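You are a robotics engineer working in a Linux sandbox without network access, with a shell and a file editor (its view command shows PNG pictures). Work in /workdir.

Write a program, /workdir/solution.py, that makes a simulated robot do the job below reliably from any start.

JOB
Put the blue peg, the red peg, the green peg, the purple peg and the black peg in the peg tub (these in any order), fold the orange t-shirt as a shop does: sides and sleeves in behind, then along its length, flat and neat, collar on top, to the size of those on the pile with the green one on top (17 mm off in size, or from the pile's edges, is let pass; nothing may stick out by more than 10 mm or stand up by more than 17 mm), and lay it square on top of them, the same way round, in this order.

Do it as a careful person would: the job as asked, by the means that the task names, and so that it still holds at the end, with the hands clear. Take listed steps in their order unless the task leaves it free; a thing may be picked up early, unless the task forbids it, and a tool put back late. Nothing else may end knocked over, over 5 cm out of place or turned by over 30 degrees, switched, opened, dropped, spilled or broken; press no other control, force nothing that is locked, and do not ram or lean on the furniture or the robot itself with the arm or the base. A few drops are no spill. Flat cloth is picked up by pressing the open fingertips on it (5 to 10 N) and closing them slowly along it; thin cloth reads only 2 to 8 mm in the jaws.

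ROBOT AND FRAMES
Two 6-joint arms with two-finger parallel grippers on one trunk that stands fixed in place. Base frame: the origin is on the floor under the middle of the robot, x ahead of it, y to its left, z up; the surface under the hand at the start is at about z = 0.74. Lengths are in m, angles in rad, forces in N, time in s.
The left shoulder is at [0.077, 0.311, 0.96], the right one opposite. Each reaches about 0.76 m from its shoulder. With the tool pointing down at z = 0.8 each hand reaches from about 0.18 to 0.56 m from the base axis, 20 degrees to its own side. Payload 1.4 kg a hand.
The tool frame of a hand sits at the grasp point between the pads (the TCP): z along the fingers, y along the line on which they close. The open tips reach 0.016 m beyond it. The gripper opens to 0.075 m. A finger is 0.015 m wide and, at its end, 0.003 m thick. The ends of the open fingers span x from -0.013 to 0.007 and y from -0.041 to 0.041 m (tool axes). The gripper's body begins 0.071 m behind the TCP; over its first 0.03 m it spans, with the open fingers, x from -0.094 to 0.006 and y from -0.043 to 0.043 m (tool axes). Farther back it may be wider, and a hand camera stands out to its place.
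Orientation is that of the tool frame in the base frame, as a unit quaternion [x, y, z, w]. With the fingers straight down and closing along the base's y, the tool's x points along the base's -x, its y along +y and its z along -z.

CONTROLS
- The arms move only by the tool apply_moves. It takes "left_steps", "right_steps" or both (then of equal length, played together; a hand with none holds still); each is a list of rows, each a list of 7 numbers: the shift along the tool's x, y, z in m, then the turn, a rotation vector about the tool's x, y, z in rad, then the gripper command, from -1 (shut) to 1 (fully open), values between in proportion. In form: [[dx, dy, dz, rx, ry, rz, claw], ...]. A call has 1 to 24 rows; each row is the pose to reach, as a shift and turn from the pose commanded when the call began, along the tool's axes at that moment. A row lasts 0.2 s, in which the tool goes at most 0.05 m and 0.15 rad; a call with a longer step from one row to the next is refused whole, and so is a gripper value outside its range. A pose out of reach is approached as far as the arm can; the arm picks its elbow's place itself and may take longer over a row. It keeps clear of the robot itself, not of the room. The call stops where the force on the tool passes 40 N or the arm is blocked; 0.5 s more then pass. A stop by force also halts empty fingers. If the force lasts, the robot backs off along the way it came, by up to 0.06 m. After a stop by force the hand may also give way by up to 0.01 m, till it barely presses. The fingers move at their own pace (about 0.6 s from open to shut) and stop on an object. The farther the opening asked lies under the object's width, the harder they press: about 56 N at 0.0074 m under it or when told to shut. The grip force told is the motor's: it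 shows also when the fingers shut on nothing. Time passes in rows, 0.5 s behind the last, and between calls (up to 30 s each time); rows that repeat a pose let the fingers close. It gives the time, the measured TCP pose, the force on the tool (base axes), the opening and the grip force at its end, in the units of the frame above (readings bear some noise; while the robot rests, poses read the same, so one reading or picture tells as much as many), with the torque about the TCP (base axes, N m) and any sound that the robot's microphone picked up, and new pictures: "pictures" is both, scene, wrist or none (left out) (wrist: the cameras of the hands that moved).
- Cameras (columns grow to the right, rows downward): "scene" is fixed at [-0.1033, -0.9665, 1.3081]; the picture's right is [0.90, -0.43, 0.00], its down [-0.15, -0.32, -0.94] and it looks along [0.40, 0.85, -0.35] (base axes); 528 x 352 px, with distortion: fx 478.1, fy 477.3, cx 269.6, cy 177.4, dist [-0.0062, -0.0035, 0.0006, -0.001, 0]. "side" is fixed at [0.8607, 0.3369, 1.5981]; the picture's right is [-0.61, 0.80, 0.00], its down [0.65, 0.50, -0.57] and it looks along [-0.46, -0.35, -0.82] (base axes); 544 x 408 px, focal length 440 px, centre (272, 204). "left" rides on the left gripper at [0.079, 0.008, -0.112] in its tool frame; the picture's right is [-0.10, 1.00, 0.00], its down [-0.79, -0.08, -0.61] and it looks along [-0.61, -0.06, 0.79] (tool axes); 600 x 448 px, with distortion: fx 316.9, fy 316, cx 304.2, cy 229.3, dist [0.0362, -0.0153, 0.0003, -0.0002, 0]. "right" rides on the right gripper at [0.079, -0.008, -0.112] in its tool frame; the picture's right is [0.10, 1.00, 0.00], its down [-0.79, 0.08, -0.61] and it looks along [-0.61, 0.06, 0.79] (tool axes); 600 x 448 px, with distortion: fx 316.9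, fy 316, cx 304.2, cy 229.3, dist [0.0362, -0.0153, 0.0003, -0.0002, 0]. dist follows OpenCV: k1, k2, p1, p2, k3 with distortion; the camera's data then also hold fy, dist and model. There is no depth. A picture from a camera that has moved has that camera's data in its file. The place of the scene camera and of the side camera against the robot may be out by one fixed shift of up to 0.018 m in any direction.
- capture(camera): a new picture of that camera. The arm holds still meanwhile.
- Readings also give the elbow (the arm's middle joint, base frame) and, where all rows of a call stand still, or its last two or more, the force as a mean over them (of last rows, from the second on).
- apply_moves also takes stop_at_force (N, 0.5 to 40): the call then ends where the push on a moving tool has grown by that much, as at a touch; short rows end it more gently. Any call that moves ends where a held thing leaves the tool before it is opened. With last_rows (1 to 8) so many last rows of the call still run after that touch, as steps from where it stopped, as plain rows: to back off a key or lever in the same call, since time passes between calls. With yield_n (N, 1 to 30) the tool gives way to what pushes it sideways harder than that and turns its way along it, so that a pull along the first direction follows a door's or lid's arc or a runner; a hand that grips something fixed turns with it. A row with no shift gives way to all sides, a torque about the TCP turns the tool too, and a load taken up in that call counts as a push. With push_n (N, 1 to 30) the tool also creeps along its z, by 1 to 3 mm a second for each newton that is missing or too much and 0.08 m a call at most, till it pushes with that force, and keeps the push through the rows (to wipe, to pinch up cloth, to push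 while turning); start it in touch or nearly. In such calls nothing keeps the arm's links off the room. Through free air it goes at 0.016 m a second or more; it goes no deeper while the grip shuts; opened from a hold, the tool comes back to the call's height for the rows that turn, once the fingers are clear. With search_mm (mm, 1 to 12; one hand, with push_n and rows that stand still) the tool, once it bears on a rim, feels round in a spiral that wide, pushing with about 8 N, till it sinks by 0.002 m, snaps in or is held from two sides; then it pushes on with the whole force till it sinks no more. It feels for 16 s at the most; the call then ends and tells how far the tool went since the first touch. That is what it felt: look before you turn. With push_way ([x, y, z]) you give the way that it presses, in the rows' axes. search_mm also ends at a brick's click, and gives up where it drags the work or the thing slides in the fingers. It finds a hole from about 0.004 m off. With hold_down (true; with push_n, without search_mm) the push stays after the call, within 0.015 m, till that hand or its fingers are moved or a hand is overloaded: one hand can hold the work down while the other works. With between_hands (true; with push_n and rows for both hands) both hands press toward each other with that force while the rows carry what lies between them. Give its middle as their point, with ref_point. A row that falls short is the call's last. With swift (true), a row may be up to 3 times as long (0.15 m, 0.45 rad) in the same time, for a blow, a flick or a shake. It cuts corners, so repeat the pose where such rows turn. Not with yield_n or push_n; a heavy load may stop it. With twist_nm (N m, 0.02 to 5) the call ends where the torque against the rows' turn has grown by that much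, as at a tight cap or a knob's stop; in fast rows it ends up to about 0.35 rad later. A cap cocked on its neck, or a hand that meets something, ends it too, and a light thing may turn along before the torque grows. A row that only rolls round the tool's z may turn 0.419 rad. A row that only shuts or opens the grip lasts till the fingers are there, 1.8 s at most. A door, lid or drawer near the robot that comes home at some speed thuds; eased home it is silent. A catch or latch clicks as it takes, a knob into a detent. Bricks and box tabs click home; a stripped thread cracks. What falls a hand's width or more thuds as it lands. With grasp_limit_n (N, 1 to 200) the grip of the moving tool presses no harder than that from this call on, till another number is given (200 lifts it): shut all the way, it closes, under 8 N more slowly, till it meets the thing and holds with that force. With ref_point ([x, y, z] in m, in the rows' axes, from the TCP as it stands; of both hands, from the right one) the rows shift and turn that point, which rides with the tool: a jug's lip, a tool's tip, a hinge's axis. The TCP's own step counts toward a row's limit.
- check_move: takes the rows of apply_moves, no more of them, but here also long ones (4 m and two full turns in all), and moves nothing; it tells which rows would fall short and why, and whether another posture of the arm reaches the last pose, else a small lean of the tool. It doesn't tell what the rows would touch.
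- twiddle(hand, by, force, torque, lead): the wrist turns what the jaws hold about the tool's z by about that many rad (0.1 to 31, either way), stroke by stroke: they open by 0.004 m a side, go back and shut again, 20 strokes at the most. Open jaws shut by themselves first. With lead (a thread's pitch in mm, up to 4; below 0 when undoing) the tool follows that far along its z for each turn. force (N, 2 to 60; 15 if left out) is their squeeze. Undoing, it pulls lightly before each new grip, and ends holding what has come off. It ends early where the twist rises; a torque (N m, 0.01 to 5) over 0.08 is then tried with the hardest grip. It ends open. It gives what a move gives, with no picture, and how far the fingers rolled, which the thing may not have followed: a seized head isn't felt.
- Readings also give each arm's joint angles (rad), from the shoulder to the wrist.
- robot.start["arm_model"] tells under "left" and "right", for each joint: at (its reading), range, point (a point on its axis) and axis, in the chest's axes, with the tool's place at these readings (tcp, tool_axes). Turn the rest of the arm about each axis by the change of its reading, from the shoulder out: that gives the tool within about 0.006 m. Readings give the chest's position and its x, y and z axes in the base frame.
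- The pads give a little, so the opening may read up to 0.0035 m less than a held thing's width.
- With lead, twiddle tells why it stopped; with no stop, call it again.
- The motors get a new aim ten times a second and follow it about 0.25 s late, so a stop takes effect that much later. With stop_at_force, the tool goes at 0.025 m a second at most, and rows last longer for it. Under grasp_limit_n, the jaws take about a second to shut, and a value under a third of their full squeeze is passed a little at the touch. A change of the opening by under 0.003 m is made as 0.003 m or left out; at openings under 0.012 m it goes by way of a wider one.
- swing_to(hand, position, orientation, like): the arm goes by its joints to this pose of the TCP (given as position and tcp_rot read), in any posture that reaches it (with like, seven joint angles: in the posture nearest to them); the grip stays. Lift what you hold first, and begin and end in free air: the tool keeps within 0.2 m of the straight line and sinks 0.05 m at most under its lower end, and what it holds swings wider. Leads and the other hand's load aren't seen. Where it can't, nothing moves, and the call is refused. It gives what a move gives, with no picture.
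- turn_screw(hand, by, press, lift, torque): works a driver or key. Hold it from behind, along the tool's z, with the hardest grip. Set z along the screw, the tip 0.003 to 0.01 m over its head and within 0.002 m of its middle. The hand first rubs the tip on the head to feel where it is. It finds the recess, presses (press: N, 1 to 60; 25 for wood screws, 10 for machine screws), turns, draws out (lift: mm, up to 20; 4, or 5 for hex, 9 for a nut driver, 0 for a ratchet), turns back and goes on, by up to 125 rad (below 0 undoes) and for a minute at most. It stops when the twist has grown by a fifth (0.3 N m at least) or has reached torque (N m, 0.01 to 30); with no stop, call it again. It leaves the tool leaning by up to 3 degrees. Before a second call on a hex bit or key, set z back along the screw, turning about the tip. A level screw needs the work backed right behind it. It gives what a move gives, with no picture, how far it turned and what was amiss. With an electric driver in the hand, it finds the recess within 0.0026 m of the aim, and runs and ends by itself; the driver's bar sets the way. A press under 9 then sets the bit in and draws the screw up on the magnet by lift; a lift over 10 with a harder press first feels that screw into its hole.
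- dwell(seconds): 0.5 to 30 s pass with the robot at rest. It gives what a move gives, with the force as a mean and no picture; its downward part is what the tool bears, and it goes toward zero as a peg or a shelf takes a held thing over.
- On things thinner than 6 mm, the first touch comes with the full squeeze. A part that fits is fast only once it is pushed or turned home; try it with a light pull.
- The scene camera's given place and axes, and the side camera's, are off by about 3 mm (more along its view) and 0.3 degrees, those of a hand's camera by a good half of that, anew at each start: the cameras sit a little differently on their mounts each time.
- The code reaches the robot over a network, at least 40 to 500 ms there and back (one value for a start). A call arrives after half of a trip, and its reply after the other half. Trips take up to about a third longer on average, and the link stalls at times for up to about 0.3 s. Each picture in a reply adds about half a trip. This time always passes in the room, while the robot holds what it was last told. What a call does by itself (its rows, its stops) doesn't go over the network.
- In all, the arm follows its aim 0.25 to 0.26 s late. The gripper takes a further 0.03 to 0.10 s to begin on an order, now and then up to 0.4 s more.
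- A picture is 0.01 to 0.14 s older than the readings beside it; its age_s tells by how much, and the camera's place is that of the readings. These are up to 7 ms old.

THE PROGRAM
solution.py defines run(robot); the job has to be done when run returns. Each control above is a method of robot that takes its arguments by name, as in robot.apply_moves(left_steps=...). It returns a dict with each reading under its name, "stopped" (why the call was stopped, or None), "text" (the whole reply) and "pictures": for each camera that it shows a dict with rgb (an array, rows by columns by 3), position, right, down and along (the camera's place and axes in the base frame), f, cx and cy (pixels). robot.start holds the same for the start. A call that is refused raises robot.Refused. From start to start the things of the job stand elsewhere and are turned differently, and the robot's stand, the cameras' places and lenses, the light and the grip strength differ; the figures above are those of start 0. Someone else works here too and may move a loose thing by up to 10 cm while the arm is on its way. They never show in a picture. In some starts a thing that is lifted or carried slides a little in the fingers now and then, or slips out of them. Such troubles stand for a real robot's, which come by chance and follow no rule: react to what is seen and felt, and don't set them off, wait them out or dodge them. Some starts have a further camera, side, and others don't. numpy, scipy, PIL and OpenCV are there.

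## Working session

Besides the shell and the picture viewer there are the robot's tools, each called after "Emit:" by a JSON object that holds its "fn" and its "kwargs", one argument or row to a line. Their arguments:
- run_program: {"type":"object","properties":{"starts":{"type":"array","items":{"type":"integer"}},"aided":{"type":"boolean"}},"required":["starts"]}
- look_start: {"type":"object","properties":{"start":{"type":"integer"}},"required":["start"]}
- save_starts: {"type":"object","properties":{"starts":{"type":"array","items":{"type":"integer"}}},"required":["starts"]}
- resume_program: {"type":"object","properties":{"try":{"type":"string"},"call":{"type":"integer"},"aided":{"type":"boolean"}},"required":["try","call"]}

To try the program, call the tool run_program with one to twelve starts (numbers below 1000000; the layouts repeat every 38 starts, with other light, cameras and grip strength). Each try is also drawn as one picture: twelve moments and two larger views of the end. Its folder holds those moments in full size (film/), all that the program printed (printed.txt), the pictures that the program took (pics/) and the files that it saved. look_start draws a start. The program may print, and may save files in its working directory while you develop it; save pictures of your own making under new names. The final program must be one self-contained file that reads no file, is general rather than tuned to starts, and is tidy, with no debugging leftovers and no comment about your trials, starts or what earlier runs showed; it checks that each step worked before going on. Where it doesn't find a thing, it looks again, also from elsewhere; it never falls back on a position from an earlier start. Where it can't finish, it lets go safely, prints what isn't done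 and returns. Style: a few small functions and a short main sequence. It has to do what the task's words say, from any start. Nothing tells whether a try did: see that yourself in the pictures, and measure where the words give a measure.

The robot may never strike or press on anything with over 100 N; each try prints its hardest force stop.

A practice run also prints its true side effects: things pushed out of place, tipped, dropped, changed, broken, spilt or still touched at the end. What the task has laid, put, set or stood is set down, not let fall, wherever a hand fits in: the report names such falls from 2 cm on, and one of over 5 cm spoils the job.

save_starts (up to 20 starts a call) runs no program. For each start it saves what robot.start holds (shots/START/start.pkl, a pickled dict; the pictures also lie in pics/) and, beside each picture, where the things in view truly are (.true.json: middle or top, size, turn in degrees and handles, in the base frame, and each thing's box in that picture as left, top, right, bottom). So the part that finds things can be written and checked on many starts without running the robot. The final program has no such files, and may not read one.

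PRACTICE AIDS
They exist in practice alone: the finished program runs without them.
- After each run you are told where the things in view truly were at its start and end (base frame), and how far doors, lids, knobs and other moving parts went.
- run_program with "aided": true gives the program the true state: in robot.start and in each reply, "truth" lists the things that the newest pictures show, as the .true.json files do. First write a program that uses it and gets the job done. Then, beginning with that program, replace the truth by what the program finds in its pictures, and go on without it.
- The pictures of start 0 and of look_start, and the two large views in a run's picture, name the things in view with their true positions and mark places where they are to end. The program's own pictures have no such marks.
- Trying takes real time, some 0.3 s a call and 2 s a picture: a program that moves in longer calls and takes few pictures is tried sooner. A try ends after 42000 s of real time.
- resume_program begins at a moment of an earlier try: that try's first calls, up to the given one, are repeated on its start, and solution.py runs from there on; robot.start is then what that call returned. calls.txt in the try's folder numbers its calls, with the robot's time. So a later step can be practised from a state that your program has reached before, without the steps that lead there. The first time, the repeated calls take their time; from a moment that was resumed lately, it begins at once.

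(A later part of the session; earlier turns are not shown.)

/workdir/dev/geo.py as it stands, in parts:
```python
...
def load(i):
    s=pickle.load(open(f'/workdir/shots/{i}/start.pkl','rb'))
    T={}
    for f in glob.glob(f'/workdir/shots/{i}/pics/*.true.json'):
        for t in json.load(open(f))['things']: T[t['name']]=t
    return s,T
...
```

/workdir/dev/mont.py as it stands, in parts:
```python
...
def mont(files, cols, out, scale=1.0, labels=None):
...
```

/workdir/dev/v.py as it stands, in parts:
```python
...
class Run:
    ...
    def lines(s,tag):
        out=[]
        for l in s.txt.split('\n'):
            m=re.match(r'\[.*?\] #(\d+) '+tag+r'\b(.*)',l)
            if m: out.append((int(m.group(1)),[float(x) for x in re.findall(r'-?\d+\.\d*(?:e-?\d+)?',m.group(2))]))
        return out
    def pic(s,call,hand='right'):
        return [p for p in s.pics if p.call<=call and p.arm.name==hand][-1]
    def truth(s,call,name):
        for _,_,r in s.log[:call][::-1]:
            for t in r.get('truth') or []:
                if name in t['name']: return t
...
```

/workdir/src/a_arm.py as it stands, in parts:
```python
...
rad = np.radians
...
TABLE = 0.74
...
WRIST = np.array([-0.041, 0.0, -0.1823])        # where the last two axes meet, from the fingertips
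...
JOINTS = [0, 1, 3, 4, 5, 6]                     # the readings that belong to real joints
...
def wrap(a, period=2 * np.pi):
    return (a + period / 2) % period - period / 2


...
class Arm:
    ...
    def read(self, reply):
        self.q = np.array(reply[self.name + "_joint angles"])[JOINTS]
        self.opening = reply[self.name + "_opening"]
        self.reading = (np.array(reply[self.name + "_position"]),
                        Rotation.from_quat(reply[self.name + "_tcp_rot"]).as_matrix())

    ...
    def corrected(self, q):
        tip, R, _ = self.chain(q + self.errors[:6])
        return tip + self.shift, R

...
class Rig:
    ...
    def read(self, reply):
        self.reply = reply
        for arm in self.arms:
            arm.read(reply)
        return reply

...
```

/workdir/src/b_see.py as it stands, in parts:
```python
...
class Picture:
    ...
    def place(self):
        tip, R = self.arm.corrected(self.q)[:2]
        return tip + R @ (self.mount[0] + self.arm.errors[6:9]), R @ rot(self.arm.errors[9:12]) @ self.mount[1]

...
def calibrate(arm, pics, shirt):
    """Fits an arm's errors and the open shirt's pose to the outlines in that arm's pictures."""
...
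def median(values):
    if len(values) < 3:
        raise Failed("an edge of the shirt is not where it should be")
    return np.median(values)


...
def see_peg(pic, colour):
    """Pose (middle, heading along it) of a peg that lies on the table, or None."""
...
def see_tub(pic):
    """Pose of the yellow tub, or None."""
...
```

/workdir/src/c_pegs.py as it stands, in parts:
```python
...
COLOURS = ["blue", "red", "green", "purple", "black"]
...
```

```bash
cd /workdir; cat > dev/z2.py <<'E'
# pushes: planned against true motion of green and cream
exec(open('/workdir/dev/v.py').read())
def pose(t): return np.r_[t['centre'][:2],wrap(rad(t['yaw']+90))]
for d in sorted(sum((glob.glob('/workdir/runs/'+g) for g in sys.argv[1].split(',')),[])):
    r=Run(d.split('/')[-1]); P=r.lines('push'); H=r.lines('home')
    if not P: continue
    h0=pose(r.truth(r.lines('pile')[0][0],'green t')); hc=r.truth(r.lines('pile')[0][0],'cream')
    g=pose(r.truth(len(r.log),'green t')); c=pose(r.truth(len(r.log),'cream'))
    out=[]
    for (k,v),k2 in zip(P,[h[0] for h in H[1:]]+[len(r.log)]):
        a,b=pose(r.truth(k,'green t')),pose(r.truth(k2,'green t')); p0,p1=np.array(v[3:6]),np.array(v[6:9])
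        out.append('%s%.0f/%.0f:%.0f/%.0f'%('x' if abs(v[0])<0.1 else '',np.linalg.norm(p1[:2]-p0[:2])*1e3,np.linalg.norm(b[:2]-a[:2])*1e3,np.degrees(p1[2]-p0[2]),np.degrees(b[2]-a[2])))
    print(r.name.ljust(8),'home',h0.round(2),'end',((g-h0)*[1e3,1e3,57.3]).round(),'|%.0f|'%(np.linalg.norm((g-h0)[:2])*1e3),'cream',((c-g)*[1e3,1e3,57.3]).round(),' '.join(out))
E
python3 dev/z2.py '020*,022*,023*' | cut -c1-260
```

```text
020_158  home [ 0.5  -0.69 -0.35] end [ -2. -11.   2.] |11| cream [-2.  6.  0.] 204/208:-9/-8 204/210:-9/-1 x96/103:-17/-12
020_159  home [ 0.48 -0.57  0.37] end [3. 4. 2.] |5| cream [-2.  2. -3.] 203/206:18/18 132/142:0/3
020_160  home [ 0.44 -0.63 -0.51] end [-17.  12.  -1.] |21| cream [ 0.  7. -2.] 191/193:17/18 201/186:-35/-49
020_166  home [ 0.48 -0.58  0.47] end [-58. 129. -10.] |141| cream [-1.  7. -3.] 191/212:17/15 144/0:0/0 144/0:6/0 144/0:6/0 144/0:6/0 144/0:12/0 144/0:6/0 144/0:6/0
020_167  home [ 0.36 -0.58  0.03] end [ 4. -5. -1.] |6| cream [ 0.  3. -3.] 167/166:-22/-20 191/197:17/16
020_170  home [ 0.42 -0.71 -0.31] end [13. -6.  1.] |14| cream [ 1.  4. -2.] 204/205:9/8 156/157:-7/-4 108/114:-19/-24
020_171  home [ 0.57 -0.74  0.23] end [-142.  313.    6.] |344| cream [-2.  4. -2.] 203/209:18/17 204/0:0/0 204/0:0/0 204/0:0/0 204/0:0/0 204/0:0/0 204/0:0/0 204/0:0/0
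020_172  home [ 0.52 -0.63  0.23] end [1. 8. 3.] |8| cream [ 0.  8. -2.] 203/205:18/18 96/101:4/3 96/102:-8/-9
020_178  home [ 0.48 -0.74 -0.17] end [-24. -25. -17.] |35| cream [22. 77.  6.] 204/205:9/12 203/208:-18/-22 60/91:-5/-23
020_181  home [ 0.44 -0.58 -0.28] end [-3.  2. -3.] |4| cream [ 0. 12.  0.] 179/183:15/15 166/165:-29/-37
020_183  home [ 0.5  -0.74  0.05] end [ 10.  10. -14.] |14| cream [ 0. -1. -2.] 204/206:0/0 192/197:8/10 108/107:-19/-29
020_184  home [ 0.47 -0.56 -0.07] end [101.  91.  -2.] |136| cream [-1. -1. -1.] 167/108:22/55 201/161:-35/-64
022_190  home [ 0.55 -0.68 -0.23] end [-16.   6.   3.] |17| cream [-1. -2. -3.] 96/95:0/1 96/93:-6/-8 96/89:0/2 96/95:-6/-11 84/72:5/14 x96/73:-19/-28 x24/13:8/10
022_195  home [ 0.42 -0.55 -0.16] end [-31.   2.   8.] |31| cream [-1.  1. -3.] 96/90:6/5 60/49:-3/-5 96/75:-11/-23 96/83:11/25 24/8:-8/-6
022_199  home [ 0.56 -0.78  0.05] end [12.  7.  8.] |14| cream [ 1.  9. -2.] 96/85:11/25 96/93:-6/-6 96/91:-6/-7 96/90:0/5 96/91:-6/-9 96/102:0/0
022_201  home [ 0.56 -0.78 -0.28] end [ 3. -3.  3.] |4| cream [ 0.  1. -3.] 96/92:6/13 96/95:0/-1 96/89:6/12 96/94:-6/-8 96/93:-6/-13 84/78:-5/-14 x84/86:-5/-1
022_204  home [ 0.48 -0.58  0.47] end [ -9.   0. -10.] |9| cream [ 0.  7. -2.] 96/92:6/6 96/100:6/3 96/105:11/16 48/64:-3/-10
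022_209  home [ 0.57 -0.74  0.23] end [-11.  13.  -4.] |17| cream [ 1.  9. -3.] 96/92:6/19 96/93:-6/-5 96/84:0/1 60/52:-3/-6 96/89:0/4 96/95:-6/-10
022_216  home [ 0.48 -0.74 -0.17] end [-4.  2.  3.] |4| cream [ 0. -4. -3.] 96/92:0/0 96/87:0/14 96/98:-11/-10 96/102:-11/-12 84/88:-10/-14 x36/17:7/8 x24/2:-1/1
022_218  home [ 0.38 -0.78 -0.44] end [ 8.  8. 10.] |11| cream [ 0.  2. -3.] 60/60:-7/-12 96/94:0/-4 96/92:6/1 96/80:11/21 96/78:-19/-42 84/61:17/29 72/46:-23/-38 x24/27:0/-1 36/21:11/17
022_222  home [ 0.47 -0.56 -0.07] end [14.  1.  7.] |14| cream [ 0.  4. -3.] 96/84:11/22 96/64:-19/-36 96/68:19/38 95/53:-30/-42 x36/34:-2/-2 72/53:8/19
022_224  home [ 0.51 -0.5  -0.07] end [-11.  11.   4.] |16| cream [-1.  3. -2.] 96/72:19/40 96/83:-19/-40 x48/38:6/10 96/97:-11/-21 24/18:5/9
022_227  home [ 0.48 -0.67 -0.54] end [-9. 10.  9.] |13| cream [ 0.  7. -3.] 96/92:6/3 96/82:6/11 96/69:-11/-25 x48/47:-3/-1 96/63:-11/-26 96/85:6/13 x36/35:-2/-1 60/41:-3/-4
023_228  home [ 0.55 -0.68 -0.23] end [-28.  -6.   3.] |29| cream [ 0. -1. -3.] 96/90:0/-1 96/94:0/-4 96/87:6/14 96/90:-6/-13 84/77:-5/-12 x96/98:0/-2
023_229  home [ 0.42 -0.59 -0.49] end [-49.  22.  -4.] |54| cream [-1.  7. -3.] 96/90:6/6 96/81:-6/-15 96/89:0/-2 84/56:-10/-22 24/13:0/-1
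023_230  home [ 0.43 -0.5   0.05] end [-24.  -9.   5.] |26| cream [ 1.  7. -3.] 96/92:6/8 48/41:-3/-8 96/94:6/5 48/47:3/2
023_233  home [ 0.42 -0.55 -0.16] end [-29.  15.   6.] |33| cream [-1. -2. -3.] 96/87:6/9 96/89:-6/-15 96/90:0/-2 36/29:0/1
023_238  home [ 0.46 -0.61  0.4 ] end [-56.  50.  -7.] |75| cream [-23.  18.  -9.] 96/108:-6/-13 96/87:19/34 96/109:-6/-18 96/28:19/11 x24/0:8/0 x24/0:8/0 x24/0:8/0 x24/0:8/0 x24/0:8/0 x24/0:8/0 x24/0:8/0 x24/0:8/0
023_245  home [ 0.5  -0.7  -0.24] end [-10.   5.  -3.] |11| cream [-1.  3. -3.] 96/90:6/12 96/89:0/-1 96/90:0/1 96/85:-11/-27 x48/49:0/0 96/83:0/2 36/34:-4/-9
023_249  home [ 0.41 -0.57 -0.17] end [-31.   0.  -1.] |31| cream [ 0. -1. -2.] 96/90:6/7 48/44:-6/-11 72/74:8/14 96/72:-19/-41 48/38:15/27 24/23:-3/-9 x24/0:8/0
023_251  home [ 0.49 -0.74 -0.4 ] end [-12.  18.  13.] |22| cream [ 0. -1. -3.] 96/90:0/2 96/106:0/-4 96/100:0/-1 x24/29:1/2 96/100:-6/-16 x24/32:0/0 96/104:0/-4
023_252  home [ 0.6  -0.64 -0.05] end [-11.  10.   4.] |15| cream [ 0.  2. -3.] 96/82:19/37 96/100:-11/-29 96/98:0/1 96/103:-6/-17 36/38:2/4 x72/72:0/-2
023_263  home [ 0.52 -0.59 -0.03] end [ 9. 16. 16.] |18| cream [ 0.  8. -3.] 96/84:11/25 96/93:0/-6 96/88:-6/-20 x36/35:0/-1 96/84:6/13
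023_416  home [ 0.48 -0.62 -0.07] end [0. 3. 9.] |3| cream [ 2.  5. -3.] 96/87:11/21 84/76:10/19 95/68:-30/-49 x48/37:10/17 96/103:-6/-13 60/54:3/9
```

```bash
cd /workdir; python3 - <<'E'
exec(open('/workdir/dev/v.py').read())
r=Run('023_start238'); last=None
for k,(n,kw,rep) in enumerate(r.log[:290]):
    for t in rep.get('truth') or []:
        if 'green t' in t['name'] or 'cream' in t['name']:
            v=(t['name'][7:12],t['centre'][:2],t['yaw'])
            if 'green' in t['name'] and v!=last: print(k+1,n,round(rep.get('t',0)),v); last=v
E
sed -n '/#120 pile/,/#274 pile/p' runs/023_start238/dev.txt | cut -c1-170 | grep -v "touch\|carried\|deeper\|shut"; echo; sed -n '3,12p' runs/023_start252/dev.txt | cut -c1-260
```

```text
4 apply_moves 11 ('green', [0.455, -0.611], -67.0)
151 apply_moves 294 ('green', [0.454, -0.61], -67.0)
152 apply_moves 295 ('green', [0.462, -0.607], -67.0)
153 apply_moves 296 ('green', [0.478, -0.625], -54.0)
281 apply_moves 529 ('green', [0.419, -0.369], -76.0)
282 apply_moves 532 ('green', [0.392, -0.234], -87.0)
283 apply_moves 534 ('green', [0.392, -0.233], -87.0)
[232.7| 684] #120 pile [ 0.4559 -0.6186  0.4368] TRUE [0.455, -0.611] -67.0
[241.1| 707] #124 shirt [ 0.2602 -0.2534 -0.0041] [-0.0013  0.0006  0.    ] top 0.748
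[249.5| 728] #127 slide [0.01 0.   0.  ] edge 0.2452 room 0.0175 0.0227 far -0.0309 -0.0222
[261.0| 835] #134 dragged [ 0.0036 -0.0008 -0.0023] err [-13.9  -1.6   1.5] tilt 22 Fz 6.2 open 0.0746 grip 0.1
[272.7| 903] #139 shirt [ 0.2629 -0.2521 -0.0073] [-0.0073  0.0014 -0.0031] top 0.748
[277.2| 915] #141 corner -1 [0.    0.166] line 0.087 off [ 0.0075 -0.0028]
[286.2|1118] #147 laid err [-11.6   1.   -3.5] tilt 14 Fz 2.6 open 0.0022 grip 58.6
[292.0|1207] #150 corner -1 [0.3444 0.2615] line 0.088 off [-0.0058  0.0006]
[304.5|1476] #157 laid err [-1.6  5.5 -3.1] tilt 20 Fz 0.2 open 0.0038 grip 7.8
[316.1|1557] #162 shirt [ 0.25   -0.2384 -0.0666] [-0.0129  0.0137 -0.0594] top 0.765
[316.1|1557] #162 slide [0.03 0.   0.  ] edge 0.2452 room 0.1307 0.1248 far -0.0295 -0.003
[327.4|1680] #169 dragged [ 0.0001 -0.0002 -0.0019] err [-1.6  2.7  1.8] tilt 25 Fz 4.2 open 0.0749 grip 0.1
[339.4|1762] #174 shirt [ 0.2762 -0.2446 -0.0448] [-0.0038 -0.0062  0.0219] top 0.768
[339.4|1762] #174 right edge off [-0.0031 -0.0089]
[343.9|1774] #176 corner 1 [0.    0.166] line 0.089 off [ 0.0015 -0.0059]
[351.9|1917] #181 laid err [-8.  -4.6 -4.4] tilt 13 Fz 3.0 open 0.0035 grip 12.1
[357.8|1982] #184 corner 1 [0.3444 0.2615] line 0.0938 off [-0.0087  0.0023]
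[370.0|2259] #191 laid err [-0.3  0.9 12.4] tilt 21 Fz -0.3 open 0.0026 grip 12.4
[380.9|2331] #196 shirt [ 0.2641 -0.2602  0.0209] [-0.0122 -0.0156  0.0656] top 0.774
[380.9|2331] saved strip call 196
[380.9|2331] #196 slide [0.01 0.07 0.  ] edge 0.2452 room 0.1486 0.1909 far 0.0494 -0.0034
[391.0|2501] #202 dragged [-0.0013  0.0037 -0.0012] err [ 0.  -3.   0.2] tilt 0 Fz 4.9 open 0.0749 grip 0.1
[401.1|2588] #207 shirt [ 0.2802 -0.2132  0.074 ] [ 0.0062 -0.0231  0.0531] top 0.775
[401.1|2588] #207 strip [0.091  0.0857 0.0829 0.0836 0.0889] [0.0832 0.0875 0.0885 0.0832 0.079 ] length [0.0005 0.4462]
[404.7|2599] #209 grip right [ 0.0059 -0.068 ] offset [0.0066 0.0057 0.    ]
[409.0|2611] #211 grip left [-0.0028  0.0629] offset [ 0.0208 -0.0034  0.    ]
[420.5|2936] #222 RETRY the shirt could not be pinched
[437.0|2985] #228 shirt [ 0.2744 -0.2123  0.0615] [ 0.0004 -0.0221  0.0406] top 0.768
[437.0|2985] #228 strip [0.0875 0.084  0.0816 0.0783 0.0808] [0.0807 0.0862 0.0884 0.0865 0.0852] length [0.0033 0.4476]
[440.4|2994] #230 grip right [ 0.0083 -0.0641] offset [0.0073 0.0018 0.    ]
[444.7|3006] #232 grip left [0.0044 0.061 ] offset [ 0.015  -0.0019  0.    ]
[464.3|3700] #252 base [-0.0112 -0.0133] -0.0345 top 0.878
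[477.6|3931] #259 packet [ 0.4231 -0.2196  0.023 ] [0.2178 0.1694] fit [0.2113 0.1643] 0.0007 TRUE [0.411, -0.216]  top 0.792
[477.6|3931] saved packet call 259
[500.0|4436] #266 dragged [-0.001   0.0095 -0.0016] err [ -4.7 -11.2  -4.1] tilt 2 Fz 4.6 open 0.0746 grip 0.0
[503.6|4510] #269 packet [ 0.3417 -0.0185  3.1353] [0.2232 0.1745] fit [0.2147 0.168 ] 0.0009 TRUE [0.344, -0.017]  top 0.785
[514.6|4539] #274 pile [ 0.4794 -0.6333  0.657 ] TRUE [0.478, -0.625] -54.0

[ 44.3| 120] #26 found left [ 0.3859 -0.2505  0.0653] err 0.404 offs [ 0.0443 -0.2623  0.3949  0.1971  1.4456  3.2023] [-0.0004 -0.0006 -0.0003] [-0.      0.      0.0033]
[ 66.4| 179] #34 red [ 0.3648  0.1499 -0.0009] [0.3619 0.1478 3.1544]
[ 72.5| 194] STOPPED 37 stopped in row 4 (left hand): the force on the tool passed its limit at 40 N (the readings
[ 74.1| 198] #39 grip err [ 0.1  0.7 -0.1] tilt 39 Fz 0.7 open 0.046 grip 0.0
[ 78.3| 214] #42 tub [0.7109 0.1213 2.6864] [0.7127 0.1206 2.6829] err [0.4 2.9 3. ] tilt 27 Fz -1.9 open 0.0197 grip 58.9
[ 84.5| 235] #46 down [0.7069 0.1003 0.7696] err [-6.4  2.3 -2.9] tilt 49 Fz 3.1 open 0.0197 grip 59.3
[ 91.2| 252] #49 green [ 0.4149 -0.0029  0.1665] [ 0.4159 -0.0071  0.1974]
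[ 97.7| 267] #52 grip err [0.3 3.4 1.9] tilt 41 Fz 4.6 open 0.0204 grip 59.1
[101.8| 283] #55 tub [0.7127 0.1206 2.6829] [0.7098 0.1164 2.6731] err [2.8 6.5 0.6] tilt 27 Fz -0.6 open 0.0204 grip 59.1
[108.2| 305] #59 down [0.722  0.1337 0.7696] err [-1.9  0.9 -4.4] tilt 50 Fz 3.2 open 0.0204 grip 58.5
```

```bash
cd /workdir; python3 - <<'E'
exec(open('/workdir/dev/v.py').read())
np.set_printoptions(precision=3,suppress=True,linewidth=200)
for name,ks,h in (('023_start252',(35,36,37,38,39,40),'left'),('023_start238',(397,398,399,400,401,402),'right')):
    r=Run(name); a=r.arms[h]
    for k in ks:
        n,kw,rep=r.log[k-1]
        if h+'_position' not in rep: continue
        q=np.array(rep[h+'_joint angles'])[JOINTS]; p,R=a.corrected(q)
        print(k,n,len(kw.get(h+'_steps',[])),'tip',p,'z',R[:,2],'q',np.degrees(q).round(),'F',rep[h+'_contact_force'],'T',rep[h+'_wrist_torque'],'elbow',rep[h+'_elbow'],'wrist',p+R@WRIST)
        if rep.get('stopped'): print(rep['stopped'])
E
grep -h " slide " runs/02[023]*/dev.txt | awk '{print}' | head -0; for f in runs/02[0123]*/dev.txt; do echo -n "$(echo $f | sed 's/.*start//; s/.dev.txt//') "; grep -m1 " slide " $f | sed 's/.*room \([0-9.]*\) .*/\1/' | tr '\n' ' '; done
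```

```text
35 apply_moves 14 tip [0.351 0.155 0.765] z [ 0.609  0.026 -0.793] q [ 35.  16. 147. -15. 110.  26.] F [-0.5, -0.2, 2.2] T [0.04, 0.12, -0.04] elbow [0.1369, 0.2462, 1.213] wrist [0.273 0.15  0.935]
36 apply_moves 1 tip [0.364 0.146 0.773] z [ 0.651 -0.002 -0.759] q [ 35.  16. 147. -19. 111.  26.] F [-0.4, -0.1, -2.0] T [0.04, 0.1, -0.08] elbow [0.1369, 0.2462, 1.213] wrist [0.276 0.147 0.938]
37 apply_moves 8 tip [0.356 0.152 0.749] z [ 0.635  0.015 -0.772] q [ 35.  21. 149. -24. 111.  26.] F [-2.9, 1.2, 4.6] T [-0.23, -0.02, -0.08] elbow [0.1549, 0.233, 1.206] wrist [0.272 0.149 0.916]
stopped in row 4 (left hand): the force on the tool passed its limit at 40 N (the readings are from after the stop); the commanded pose is now the measured one
38 swing_to 0 tip [0.356 0.152 0.749] z [ 0.634  0.017 -0.773] q [ 35.  21. 149. -24. 111.  26.] F [-1.7, 1.6, 0.9] T [-0.08, -0.03, -0.01] elbow [0.1549, 0.233, 1.206] wrist [0.272 0.15  0.916]
39 swing_to 0 tip [0.356 0.152 0.749] z [ 0.634  0.017 -0.773] q [ 35.  21. 149. -24. 111.  26.] F [-0.7, 0.7, 0.7] T [-0.08, -0.01, 0.01] elbow [0.1549, 0.233, 1.206] wrist [0.272 0.15  0.916]
40 apply_moves 4 tip [0.363 0.148 0.855] z [ 0.657 -0.002 -0.754] q [ 35.  -2. 141.   5. 111.  26.] F [-0.3, -0.2, -2.1] T [-0.03, -0.03, -0.02] elbow [0.0701, 0.293, 1.224] wrist [0.274 0.149 1.02 ]
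397 apply_moves 4 tip [ 0.337 -0.402  0.742] z [ 0.036 -0.613 -0.789] q [  2.  35. 129.  12. 127.  -1.] F [-3.6, -1.0, 5.0] T [0.02, 0.02, -0.02] elbow [0.2304, -0.2949, 1.177] wrist [ 0.371 -0.288  0.885]
398 apply_moves 4 tip [ 0.334 -0.415  0.746] z [ 0.03  -0.614 -0.789] q [ -1.  33. 130.  11. 127.  -4.] F [0.4, 0.9, 1.3] T [0.02, 0.04, -0.05] elbow [0.2249, -0.3021, 1.1809] wrist [ 0.369 -0.3    0.889]
399 apply_moves 1 tip [ 0.335 -0.417  0.747] z [ 0.032 -0.614 -0.788] q [ -1.  33. 130.  10. 127.  -4.] F [-1.5, 1.2, -0.1] T [0.05, 0.01, 0.02] elbow [0.2239, -0.3039, 1.1809] wrist [ 0.37  -0.303  0.891]
400 apply_moves 1 tip [ 0.334 -0.431  0.746] z [ 0.026 -0.615 -0.788] q [ -4.  33. 130.   8. 127.  -7.] F [1.6, 1.8, -0.6] T [-0.02, 0.05, -0.03] elbow [0.2239, -0.3109, 1.1812] wrist [ 0.37  -0.316  0.89 ]
401 apply_moves 2 tip [ 0.321 -0.454  0.746] z [ 0.049 -0.617 -0.785] q [ -8.  31. 136.  -0. 126. -17.] F [-0.5, -0.1, 0.1] T [-0.01, -0.03, 0.03] elbow [0.2149, -0.323, 1.1861] wrist [ 0.353 -0.337  0.888]
stopped in row 2 (right hand): the force on the tool passed its limit at 40 N (the readings are from after the stop); the commanded pose is now the measured one
402 swing_to 0 tip [ 0.321 -0.454  0.746] z [ 0.051 -0.616 -0.786] q [ -8.  31. 136.  -0. 126. -17.] F [-0.5, -2.4, 0.6] T [-0.09, -0.01, 0.06] elbow [0.2149, -0.323, 1.1861] wrist [ 0.353 -0.337  0.888]
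158 0.034 159 0.0169 160 0.0255 166 0.0293 167 0.0 170 0.0507 171 0.0394 172 0.0446 178 0.048 181 0.0527 183 0.0351 184 0.0402 11 12 14 19 24 26 28 3 30 34 36 37 190 0.0534 195 0.0658 199 0.0276 201 0.0734 204 0.027 209 0.0564 216 0.0441 218 0.0632 222 0.0343 224 0.0342 227 0.0451 378 0.02 228 0.0517 229 0.1012 230 0.0927 233 0.0645 238 0.0175 245 0.0497 249 0.0476 251 0.0672 252 0.0278 254 263 0.0393 416 0.0193 
```

```bash
cd /workdir; python3 - <<'E'
exec(open('/workdir/dev/v.py').read())
exec(open('/workdir/src/c_pegs.py').read())
np.set_printoptions(precision=3,suppress=True,linewidth=200)
r=Run('023_start254')
p=r.pic(120,'left'); print(p.call, p.place()[0])
print([ (c,see_peg(p,c)) for c in COLOURS])
for t in r.log[119][2].get('truth') or r.log[118][2].get('truth') or []: print(t['name'],t.get('centre'),t.get('yaw'),t.get('tilt'))
ims=[(q.colour[...,::-1]*215).clip(0,255).astype(np.uint8) for q in (r.pic(86,'left'),r.pic(110,'left'),p,r.pic(121,'left'))]
mont(ims,2,'/workdir/dev/a.png',1,['86','110','120','121'])
for k in range(116,122): print(k,r.log[k-1][0],r.log[k-1][2].get('t'))
print([x.call for x in r.pics][-8:])
E
sed -n 2,6p runs/023_start254/dev.txt | cut -c1-250
```

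```text
114 [0.223 0.174 1.119]
[('blue', None), ('red', None), ('green', None), ('purple', None), ('black', None)]
blue peg [0.537, 0.085, 0.773] -29.0 4
peg tub None 152.0 None
red peg [0.543, 0.076, 0.755] -23.0 90
green peg [0.524, 0.054, 0.752] 154.0 0
purple peg [0.52, 0.031, 0.755] -29.0 90
black peg [0.542, 0.102, 0.752] -19.0 0
orange t-shirt [0.445, -0.3, 0.742] None None
peg tub [0.541, 0.076, 0.77] -118.0 0
116 apply_moves 181.8
117 apply_moves 182.6
118 apply_moves 183.5
119 apply_moves 185.5
120 apply_moves 188.1
121 apply_moves 190.9
[88, 90, 98, 100, 102, 110, 112, 114]
[ 23.3|  62] #14 found right [ 0.214  -0.3008 -0.0066] err 0.4064 offs [-0.1159  0.2605  1.6523  1.6372  0.2692 -2.3401] [-0.     -0.0028 -0.001 ] [ 0.      0.     -0.0005]
[ 43.6| 117] #25 found left [ 0.2243 -0.3129  0.014 ] err 0.5299 offs [ 0.0509  1.2409 -0.2701 -7.014   1.8347  0.1562] [ 0.0007 -0.0023  0.0006] [-0.      0.      0.0007]
[ 57.7| 154] #32 green [ 0.2613 -0.0416  3.1302] [ 0.2628 -0.0473  3.1081]
[ 64.0| 172] #36 grip err [-1.7 -1.6 -3.5] tilt 10 Fz 4.5 open 0.0208 grip 57.9
[ 67.9| 187] #39 tub [0.5471 0.0716 2.6647] [0.5519 0.069  2.6659] err [-0.2  1.1 -8.9] tilt 13 Fz -1.9 open 0.0208 grip 58.1
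```

View /workdir/dev/a.png

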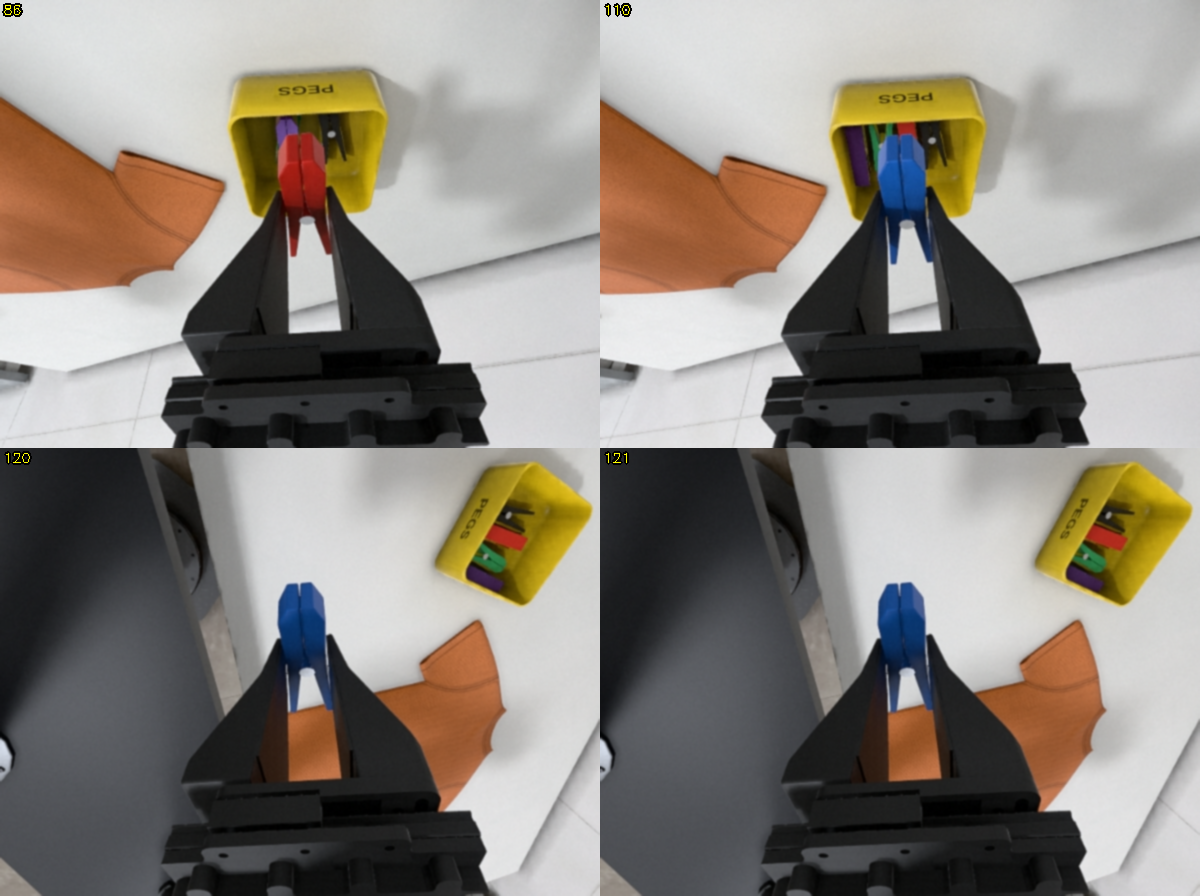

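```bash
cd /workdir; cat dev/ld.py; python3 - <<'E'
exec(open('/workdir/dev/v.py').read())
exec(open('/workdir/src/c_pegs.py').read())
np.set_printoptions(precision=3,suppress=True,linewidth=200)
r=Run('023_start254'); pics=[p for p in r.pics if p.arm.name=='left']
sh=np.array([0.214,-0.3008,-0.0066]); a=r.arms['left']
print(calibrate(a,[p for p in pics if p.call<=25],sh), np.degrees(a.errors[:6]))
for p in pics:
    if p.call>25: print(p.call,p.place()[0],{c:see_peg(p,c) for c in COLOURS if see_peg(p,c) is not None},see_tub(p))
ims=[(q.colour[...,::-1]*215).clip(0,255).astype(np.uint8) for q in (r.pic(30,'left'),r.pic(98,'left'))]
mont(ims,2,'/workdir/dev/a.png',1,['30','98'])
E
```

```text
"""Loads a try's pictures as Picture objects. exec after the solution's code."""
import pickle, glob, json, os, sys
sys.path.insert(0,'/workdir/dev'); from mont import mont
np.set_printoptions(precision=4,suppress=True,linewidth=190)
def load_run(d):
    if not d.startswith('/'): d=glob.glob('/workdir/runs/'+d)[-1]
    st, log = pickle.load(open(d + '/log.pkl', 'rb'))
    arms = {h: Arm(st, h, {}) for h in ('left', 'right')}
    files = sorted(f for f in glob.glob(d + '/pics/*.png') if not os.path.basename(f).startswith('000'))
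    pics = []
    for i, (name, kw, r) in enumerate(log):
        if 'left_joint angles' in r:
            for a in arms.values(): a.read(r)
        if name == 'capture':
            f = files.pop(0); assert kw['camera'] in f, (f, kw)
            if kw['camera'] not in arms: continue
            data = json.load(open(f[:-4] + '.json')); data['rgb'] = cv2.imread(f)[..., ::-1].copy()
            p = Picture(data, arms[kw['camera']]); p.call = i + 1; p.truth = r.get('truth'); p.file = f; p.rgb=data['rgb']
            pics.append(p)
    return st, arms, pics, log
def shirt_of(truth):
    c = np.array([t for t in truth if 'orange' in t['name']][0]['own_corners'])[:, :2]
    v = (c[1] - c[0]) + (c[2] - c[3]); return np.r_[(c[0] + c[1]) / 2, angle(v) - np.pi / 2]
def load_005(s):
    d = f'/workdir/runs/005_start{s}'; st = pickle.load(open(d + '/start.pkl', 'rb')); L = pickle.load(open(d + '/log.pkl', 'rb'))
    arms = {h: Arm(st, h, {}) for h in ('left', 'right')}; pics = []
    for tag, cmd, r in L:
        for a in arms.values(): a.read(r)
        for h, p in r.get('pictures', {}).items():
            if h in arms: pics.append(Picture(p, arms[h])); pics[-1].truth = r.get('truth'); pics[-1].rgb=p['rgb']
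    return st, arms, pics
(array([ 0.224, -0.313,  0.014]), np.float64(0.529934938684846)) [ 0.051  1.241 -0.27  -7.014  1.835  0.156]
28 [0.342 0.15  1.137] {'red': array([0.368, 0.01 , 0.072]), 'green': array([ 0.262, -0.039,  3.134]), 'purple': array([0.33 , 0.138, 0.306]), 'black': array([0.291, 0.069, 3.122])} [0.547 0.072 2.665]
30 [0.202 0.155 1.114] {'red': array([0.37 , 0.008, 3.198]), 'green': array([ 0.261, -0.042,  3.13 ]), 'purple': array([0.33 , 0.137, 0.327]), 'black': array([0.283, 0.067, 3.134])} [0.544 0.074 2.672]
32 [ 0.246 -0.014  0.972] {'green': array([ 0.263, -0.047,  3.108]), 'purple': array([0.328, 0.129, 0.284]), 'black': array([0.284, 0.058, 0.032])} None
39 [0.371 0.16  1.003] {} [0.552 0.069 2.666]
47 [0.261 0.092 0.974] {'blue': array([0.313, 0.201, 0.244]), 'black': array([0.282, 0.064, 3.114])} None
55 [0.372 0.158 1.012] {} [0.55  0.072 2.662]
63 [0.327 0.141 0.972] {'blue': array([0.314, 0.203, 0.258]), 'red': array([0.367, 0.005, 0.054]), 'purple': array([0.327, 0.133, 0.337])} None
71 [0.368 0.158 1.009] {} [0.547 0.07  2.669]
78 [0.314 0.064 0.966] {'red': array([0.37 , 0.003, 3.218])} None
86 [0.37  0.157 1.011] {} None
88 [0.372 0.153 1.133] {'blue': array([0.315, 0.208, 0.19 ]), 'black': array([0.549, 0.099, 2.822])} None
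90 [0.201 0.154 1.115] {'purple': array([0.559, 0.052, 2.665])} [0.543 0.074 2.68 ]
98 [0.195 0.156 1.114] {'blue': array([0.335, 0.179, 0.187]), 'green': array([0.586, 0.008, 2.615]), 'purple': array([ 0.591, -0.023,  2.632])} [0.578 0.035 2.648]
100 [0.31  0.193 0.975] {'blue': array([0.313, 0.203, 0.248])} None
102 [0.311 0.207 0.975] {'blue': array([0.314, 0.205, 0.259])} None
110 [0.365 0.161 1.009] {'purple': array([0.533, 0.016, 2.647])} None
112 [0.368 0.158 1.134] {'red': array([0.547, 0.076, 2.741])} None
114 [0.202 0.155 1.116] {} [0.544 0.073 2.672]
```

View /workdir/dev/a.png

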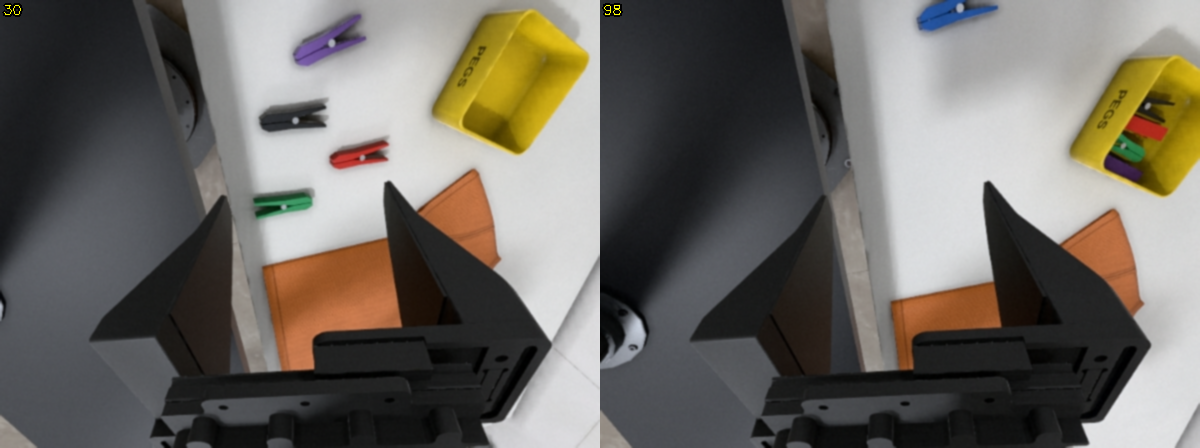

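```bash
cd /workdir; cat > dev/z3.py <<'E'
# error of tub / pile sightings against joint readings
exec(open('/workdir/dev/v.py').read())
np.set_printoptions(precision=3,suppress=True,linewidth=200)
A=[]
for d in sorted(sum((glob.glob('/workdir/runs/'+g) for g in sys.argv[1].split(',')),[])):
    r=Run(d.split('/')[-1])
    if not glob.glob(d+'/strip.pkl'):
        sh=np.array(r.lines('found right')[0][1][:3]); calibrate(r.arms['left'],[p for p in r.pics if p.arm.name=='left' and p.call<=r.lines('found left')[0][0]],sh)
    k0=r.lines('found left')[0][0]
    for p in r.pics:
        if p.call<=k0 or p.call>175: continue
        if p.arm.name=='left':
            t=see_tub(p); T=[x for x in (p.truth or []) if x['name']=='peg tub' and 'centre' in x]
            if t is None or not T: continue
            e=(t[:2]-T[0]['centre'][:2]); op=[x for x in r.log[:p.call] if 'left_opening' in x[2]][-1][2]['left_opening']
            prev=[np.array(x[2]['left_joint angles'])[JOINTS] for x in r.log[:p.call-1] if 'left_joint angles' in x[2]][-2]
            A.append((r.name,p.call,np.degrees(p.q),e*1e3,op,p.place()[0][2]-TABLE,np.degrees(p.q-prev)))
pickle.dump(A,open('/tmp/z3.pkl','wb'))
E
timeout 570 python3 dev/z3.py '022*,023*'; python3 - <<'E'
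import pickle, numpy as np
np.set_printoptions(precision=0,suppress=True,linewidth=200)
A=pickle.load(open('/tmp/z3.pkl','rb'))
for lo,hi in ((0,35),(35,40),(40,45),(45,50),(50,55),(55,65),(65,80),(80,180)):
  for held in (0,1):
    e=np.array([np.linalg.norm(a[3]) for a in A if lo<=a[2][2]<hi and (a[4]<0.03)==held])
    if len(e): print(lo,hi,'held' if held else 'open',len(e),'median %.0f max %.0f'%(np.median(e),e.max()))
for a in A:
    if np.linalg.norm(a[3])>16 or a[0]=='023_254': print(a[0],a[1],a[2],'err',a[3],'open %.3f h %.2f'%(a[4],a[5]),'came by',a[6])
E
```

```text
35 40 open 1 median 5 max 5
35 40 held 3 median 2 max 4
40 45 open 9 median 4 max 9
40 45 held 9 median 4 max 12
45 50 open 15 median 5 max 13
45 50 held 8 median 9 max 10
50 55 open 16 median 4 max 12
50 55 held 10 median 4 max 5
55 65 open 22 median 3 max 7
55 65 held 56 median 4 max 13
65 80 open 18 median 5 max 13
65 80 held 29 median 4 max 7
80 180 open 26 median 4 max 60
80 180 held 7 median 3 max 4
022_216 103 [ 59.   5.  98.  81. 103. -28.] err [ 41. -44.] open 0.075 h 0.37 came by [ 38. -54.  53.  19.  16. -25.]
023_254 28 [ 43.  27.  68.  81. 110. -45.] err [ 6. -4.] open 0.075 h 0.40 came by [ 44.  29. -32.  -2.  22. -44.]
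023_254 30 [ 59.   6.  97.  79. 104. -28.] err [ 3. -2.] open 0.075 h 0.37 came by [ 17. -20.  30.  -2.  -6.  16.]
023_254 39 [23. 42. 62. 69. 88. -2.] err [11. -7.] open 0.021 h 0.26 came by [-26.  -7.  -4.  -9.   7. -48.]
023_254 55 [23. 42. 60. 70. 88. -1.] err [ 9. -4.] open 0.021 h 0.27 came by [-14.  12. -35.   6.   2. -36.]
023_254 71 [23. 41. 62. 68. 88. -1.] err [ 6. -6.] open 0.021 h 0.27 came by [ -8.  28. -56.  27. -15. -50.]
023_254 90 [ 60.   6.  97.  80. 104. -28.] err [ 2. -2.] open 0.021 h 0.37 came by [ 20. -26.  37.  -4.  -7.  19.]
023_254 98 [ 60.   6.  98.  81. 103. -27.] err [ 37. -41.] open 0.074 h 0.37 came by [ 38. -52.  52.  19.  17. -24.]
023_254 114 [ 59.   6.  97.  80. 104. -29.] err [ 3. -3.] open 0.021 h 0.38 came by [ 20. -25.  34.  -2.  -7.  19.]
```

```bash
cd /workdir; cat > dev/z4.py <<'E'
exec(open('/workdir/dev/v.py').read())
np.set_printoptions(precision=0,suppress=True,linewidth=200)
rows=[]
for d in sorted(sum((glob.glob('/workdir/runs/'+g) for g in sys.argv[1].split(',')),[])):
    txt=open(d+'/dev.txt').read(); n=int(d.split('start')[-1])
    def lines(tag):
        return [(int(m.group(1)),[float(x) for x in re.findall(r'-?\d+\.\d*(?:e-?\d+)?',m.group(2))]) for m in re.finditer(r'#(\d+) '+tag+r'\b(.*)',txt)]
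    if not lines('LAID'): continue
    log=pickle.load(open(d+'/log.pkl','rb'))[1]
    def pitch(k,h):
        q=np.degrees([x[2] for x in log[:k] if h+'_joint angles' in x[2]][-1][h+'_joint angles']); return q[1]+q[3]+q[4]
    s='%2d %3d '%(n%38,n)
    for h in('left','right'):
        f=lines('found '+h)[0][1]; g=lines('grip '+h); p=lines('probe '+h)[-1]
        s+=' | %s p%5.1f s%5.1f'%(h[0],f[7],f[8])+''.join(' (%3.0f %3.0f @%3.0f)'%(v[2]*1e3,v[3]*1e3,pitch(k,h)) for k,v in (g[-2],g[-1]))+' pr(%3.0f %3.0f @%3.0f)'%(p[1][0]*1e3,p[1][1]*1e3,pitch(p[0],h))
    L=lines('LAID')[0][1]; s+=' | laid %3.0f %3.0f %4.1f'%(L[0]*1e3,L[1]*1e3,L[2])
    rows.append(s)
print('\n'.join(sorted(rows)))
E
python3 dev/z4.py '020*,022*,023*'
```

```text
 0 190  | l p  0.2 s -0.8 (  4 -13 @157) ( -6  -1 @171) pr(  7 -11 @152) | r p  1.6 s  1.6 ( 10  -1 @182) ( -5  14 @174) pr(  2  -3 @172) | laid  -1   1 -1.1
 0 228  | l p  0.3 s -0.6 (  4 -12 @156) ( -8  -5 @172) pr(  7 -11 @151) | r p  1.8 s  1.5 (  8  -4 @182) (  0  15 @173) pr(  0  -2 @170) | laid   2   0 -1.4
 1 229  | l p -4.1 s  1.0 (  3  -8 @162) ( -4 -11 @178) pr(  1  -8 @156) | r p -5.5 s -1.4 (  1   5 @186) ( -6  10 @178) pr( -2   8 @187) | laid   6   7  3.6
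 2 230  | l p -1.0 s -0.7 (  2 -13 @157) ( -7 -10 @175) pr(  2 -10 @153) | r p -2.9 s -0.6 (  4   8 @186) ( -7  12 @176) pr(  0   5 @176) | laid   7   3  0.1
 5 195  | l p  2.0 s  2.9 ( 20  -8 @151) ( -9 -11 @172) pr( 13 -15 @151) | r p  1.7 s  0.5 (  6   5 @185) ( -1   5 @172) pr(  2   4 @167) | laid  -2   8  7.7
 5 233  | l p  1.4 s  2.9 ( 12 -16 @156) ( -2 -13 @171) pr( 18 -18 @151) | r p  1.6 s  0.5 (  8   9 @180) ( -2  14 @172) pr(  0   8 @167) | laid   1  -1 -1.1
 6 158  | l p -1.1 s  0.9 (  8  -9 @157) ( -2  -4 @171) pr(  5  -3 @153) | r p -0.2 s -2.0 (  5   7 @182) ( -3  11 @174) pr( -1   8 @169) | laid  -2   3  5.2
 7 159  | l p -1.3 s  1.0 ( -2 -17 @158) (-17 -13 @174) pr(  2 -15 @153) | r p -2.9 s  3.3 (  4   4 @184) ( -7   6 @177) pr(  0   5 @177) | laid   4  -6  1.3
 8 160  | l p  3.4 s  1.9 ( 11 -15 @154) ( -6  -6 @171) pr( 10 -10 @149) | r p  0.7 s -1.4 (  5   5 @179) ( -4  13 @172) pr(  1   5 @175) | laid   6   1  0.9
 9 199  | l p  2.8 s  3.9 ( 14 -13 @155) (  1  -8 @169) pr( 15 -11 @148) | r p  0.9 s  0.6 (  5  -4 @176) ( -4   4 @177) pr( -0  -3 @170) | laid -14   6 -1.5
10 238  | l p -1.4 s  0.0 ( 15  -2 @153) (-13  -3 @171) pr(  3  -9 @153) | r p  1.8 s  0.8 (  7   2 @186) ( -2   4 @170) pr(  1   2 @183) | laid  -2  12 -4.1
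11 201  | l p  0.3 s -0.2 (  2 -11 @159) (-11 -12 @175) pr(  6  -9 @151) | r p -0.9 s  0.8 (  6   1 @177) ( -6  20 @178) pr(  1   0 @176) | laid   1  -0 -1.0
14 166  | l p  1.4 s -2.0 ( -0 -12 @155) (-14  -5 @170) pr(  2 -12 @151) | r p -6.5 s  0.1 (  2  13 @184) ( -9  15 @181) pr(  2  15 @191) | laid   3   5  1.9
14 204  | l p  0.8 s -2.1 ( -2  -9 @155) (-23  -8 @172) pr(  0  -9 @150) | r p -6.2 s  0.4 ( -0   6 @185) ( -8  11 @179) pr( -1  10 @180) | laid   2  -7 -1.6
15 167  | l p -1.2 s  2.0 (  5 -15 @159) (-10 -11 @177) pr( 15 -18 @155) | r p -2.7 s  1.1 (  8   2 @188) ( -9   7 @174) pr(  3   6 @186) | laid  10   2 -2.1
17 245  | l p -0.8 s  1.1 ( 20   0 @153) (-15  -8 @172) pr(  4 -12 @153) | r p  3.0 s  1.0 (  6  -3 @181) ( -2   7 @172) pr(  1  -1 @167) | laid  -0   1 -1.5
18 170  | l p  3.4 s  1.4 ( 14  -9 @150) ( -2  -5 @166) pr( 13  -5 @146) | r p  4.1 s  2.1 ( 10  -4 @181) ( -3  10 @171) pr(  1  -2 @182) | laid   0   2 -1.8
19 171  | l p  1.0 s  1.6 (  6 -15 @153) (-10 -20 @169) pr(  9 -12 @150) | r p  4.8 s -2.0 ( -1   6 @179) (-13  18 @169) pr( -0   7 @168) | laid   3   8  3.3
19 209  | l p  1.2 s  1.8 ( 11 -10 @154) ( -4  -3 @170) pr( 14 -13 @149) | r p  6.8 s -1.3 ( 10  -6 @175) ( -3  11 @167) pr(  0  -8 @167) | laid  -3   8 -0.4
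20 172  | l p  0.9 s -0.7 (  6 -11 @156) (-15  -9 @171) pr(  2 -11 @152) | r p -0.4 s  0.5 (  6   6 @181) ( -6   9 @174) pr( -1   4 @169) | laid  -0  -5 -2.1
21 249  | l p -1.4 s  0.3 ( -4 -10 @159) (-15  -9 @175) pr( -2 -14 @154) | r p  1.6 s  0.2 ( -1   6 @183) ( -6   1 @171) pr( -4   7 @174) | laid   4  -2  0.3
23 251  | l p -1.2 s -0.3 ( -2 -11 @158) (-14  -7 @174) pr(  2 -10 @153) | r p  2.6 s  0.8 (  4  -1 @176) ( -4  10 @173) pr( -0  -1 @172) | laid   2 -10 -3.3
24 252  | l p  0.2 s  1.4 ( 10  -9 @157) ( -6  -7 @175) pr( 13 -14 @152) | r p -0.9 s  1.8 (  9   0 @182) (-21  14 @177) pr(  2   1 @187) | laid  -5  -6 -4.7
26 178  | l p -5.6 s  2.2 ( 16 -13 @163) (  3 -13 @177) pr( 18 -14 @158) | r p  4.0 s  0.9 (  4  -7 @179) (-11   2 @173) pr( -4  -0 @168) | laid   2  -3 -1.8
26 216  | l p -6.8 s  2.1 ( 26  -1 @159) ( -2  -8 @175) pr( 12 -14 @159) | r p  3.3 s  0.6 (  6   4 @187) (-11   4 @172) pr( -1   4 @168) | laid -23   4  0.2
28 218  | l p -2.1 s -2.0 ( -3 -10 @157) (-14 -10 @173) pr( -5  -7 @155) | r p  0.8 s  2.1 (  7   2 @186) ( -8  12 @175) pr( -2   2 @184) | laid  -1   4 -4.5
29 181  | l p -4.2 s -2.2 ( -8  -5 @161) (-22   7 @176) pr(-15  -9 @156) | r p  0.9 s  0.5 ( 12  -2 @175) ( -3   5 @170) pr(  1  -2 @182) | laid   1   3 -0.3
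31 183  | l p  1.1 s  0.6 ( 13 -15 @154) ( -3  -7 @169) pr( 11  -9 @150) | r p  0.7 s -0.0 (  8  -3 @182) ( -2  10 @173) pr( -0  -0 @169) | laid   1  -3 -0.2
32 184  | l p -1.2 s -1.3 ( -3 -15 @158) (-11  -5 @173) pr( -0 -13 @153) | r p  2.0 s  2.1 (  7   6 @181) (  2   9 @172) pr(  4   5 @182) | laid -79  -1 -3.8
32 222  | l p -1.3 s -1.3 ( -4  -9 @158) (-15  -4 @174) pr( -1 -14 @154) | r p  1.9 s  2.0 ( 13   5 @180) ( -2  11 @173) pr(  5   4 @169) | laid  -4   8  4.4
34 224  | l p  0.9 s  0.2 (  6 -11 @159) ( -8  -7 @173) pr(  7 -11 @151) | r p  2.3 s  0.1 (  9   2 @172) (-10   9 @174) pr(  4   2 @174) | laid  -7  -4 -2.6
35 263  | l p  0.0 s -0.9 (  6 -12 @158) ( -6 -11 @176) pr(  5 -10 @152) | r p -2.2 s -1.2 (  6   4 @177) ( -9  12 @176) pr(  3   1 @176) | laid  -8  -2 -7.9
36 416  | l p -3.8 s -1.4 ( -4  -4 @156) (-19  -1 @173) pr( -6  -9 @156) | r p  2.9 s  0.0 (  7   1 @185) ( -2   4 @170) pr(  3   0 @181) | laid  -9   2 -5.8
37 227  | l p -0.6 s  1.1 (  4 -13 @157) (-13  -4 @172) pr(  4 -11 @152) | r p -1.4 s -1.8 (  8   6 @187) (-13  10 @174) pr(  2   6 @185) | laid  -7   9  3.8
```

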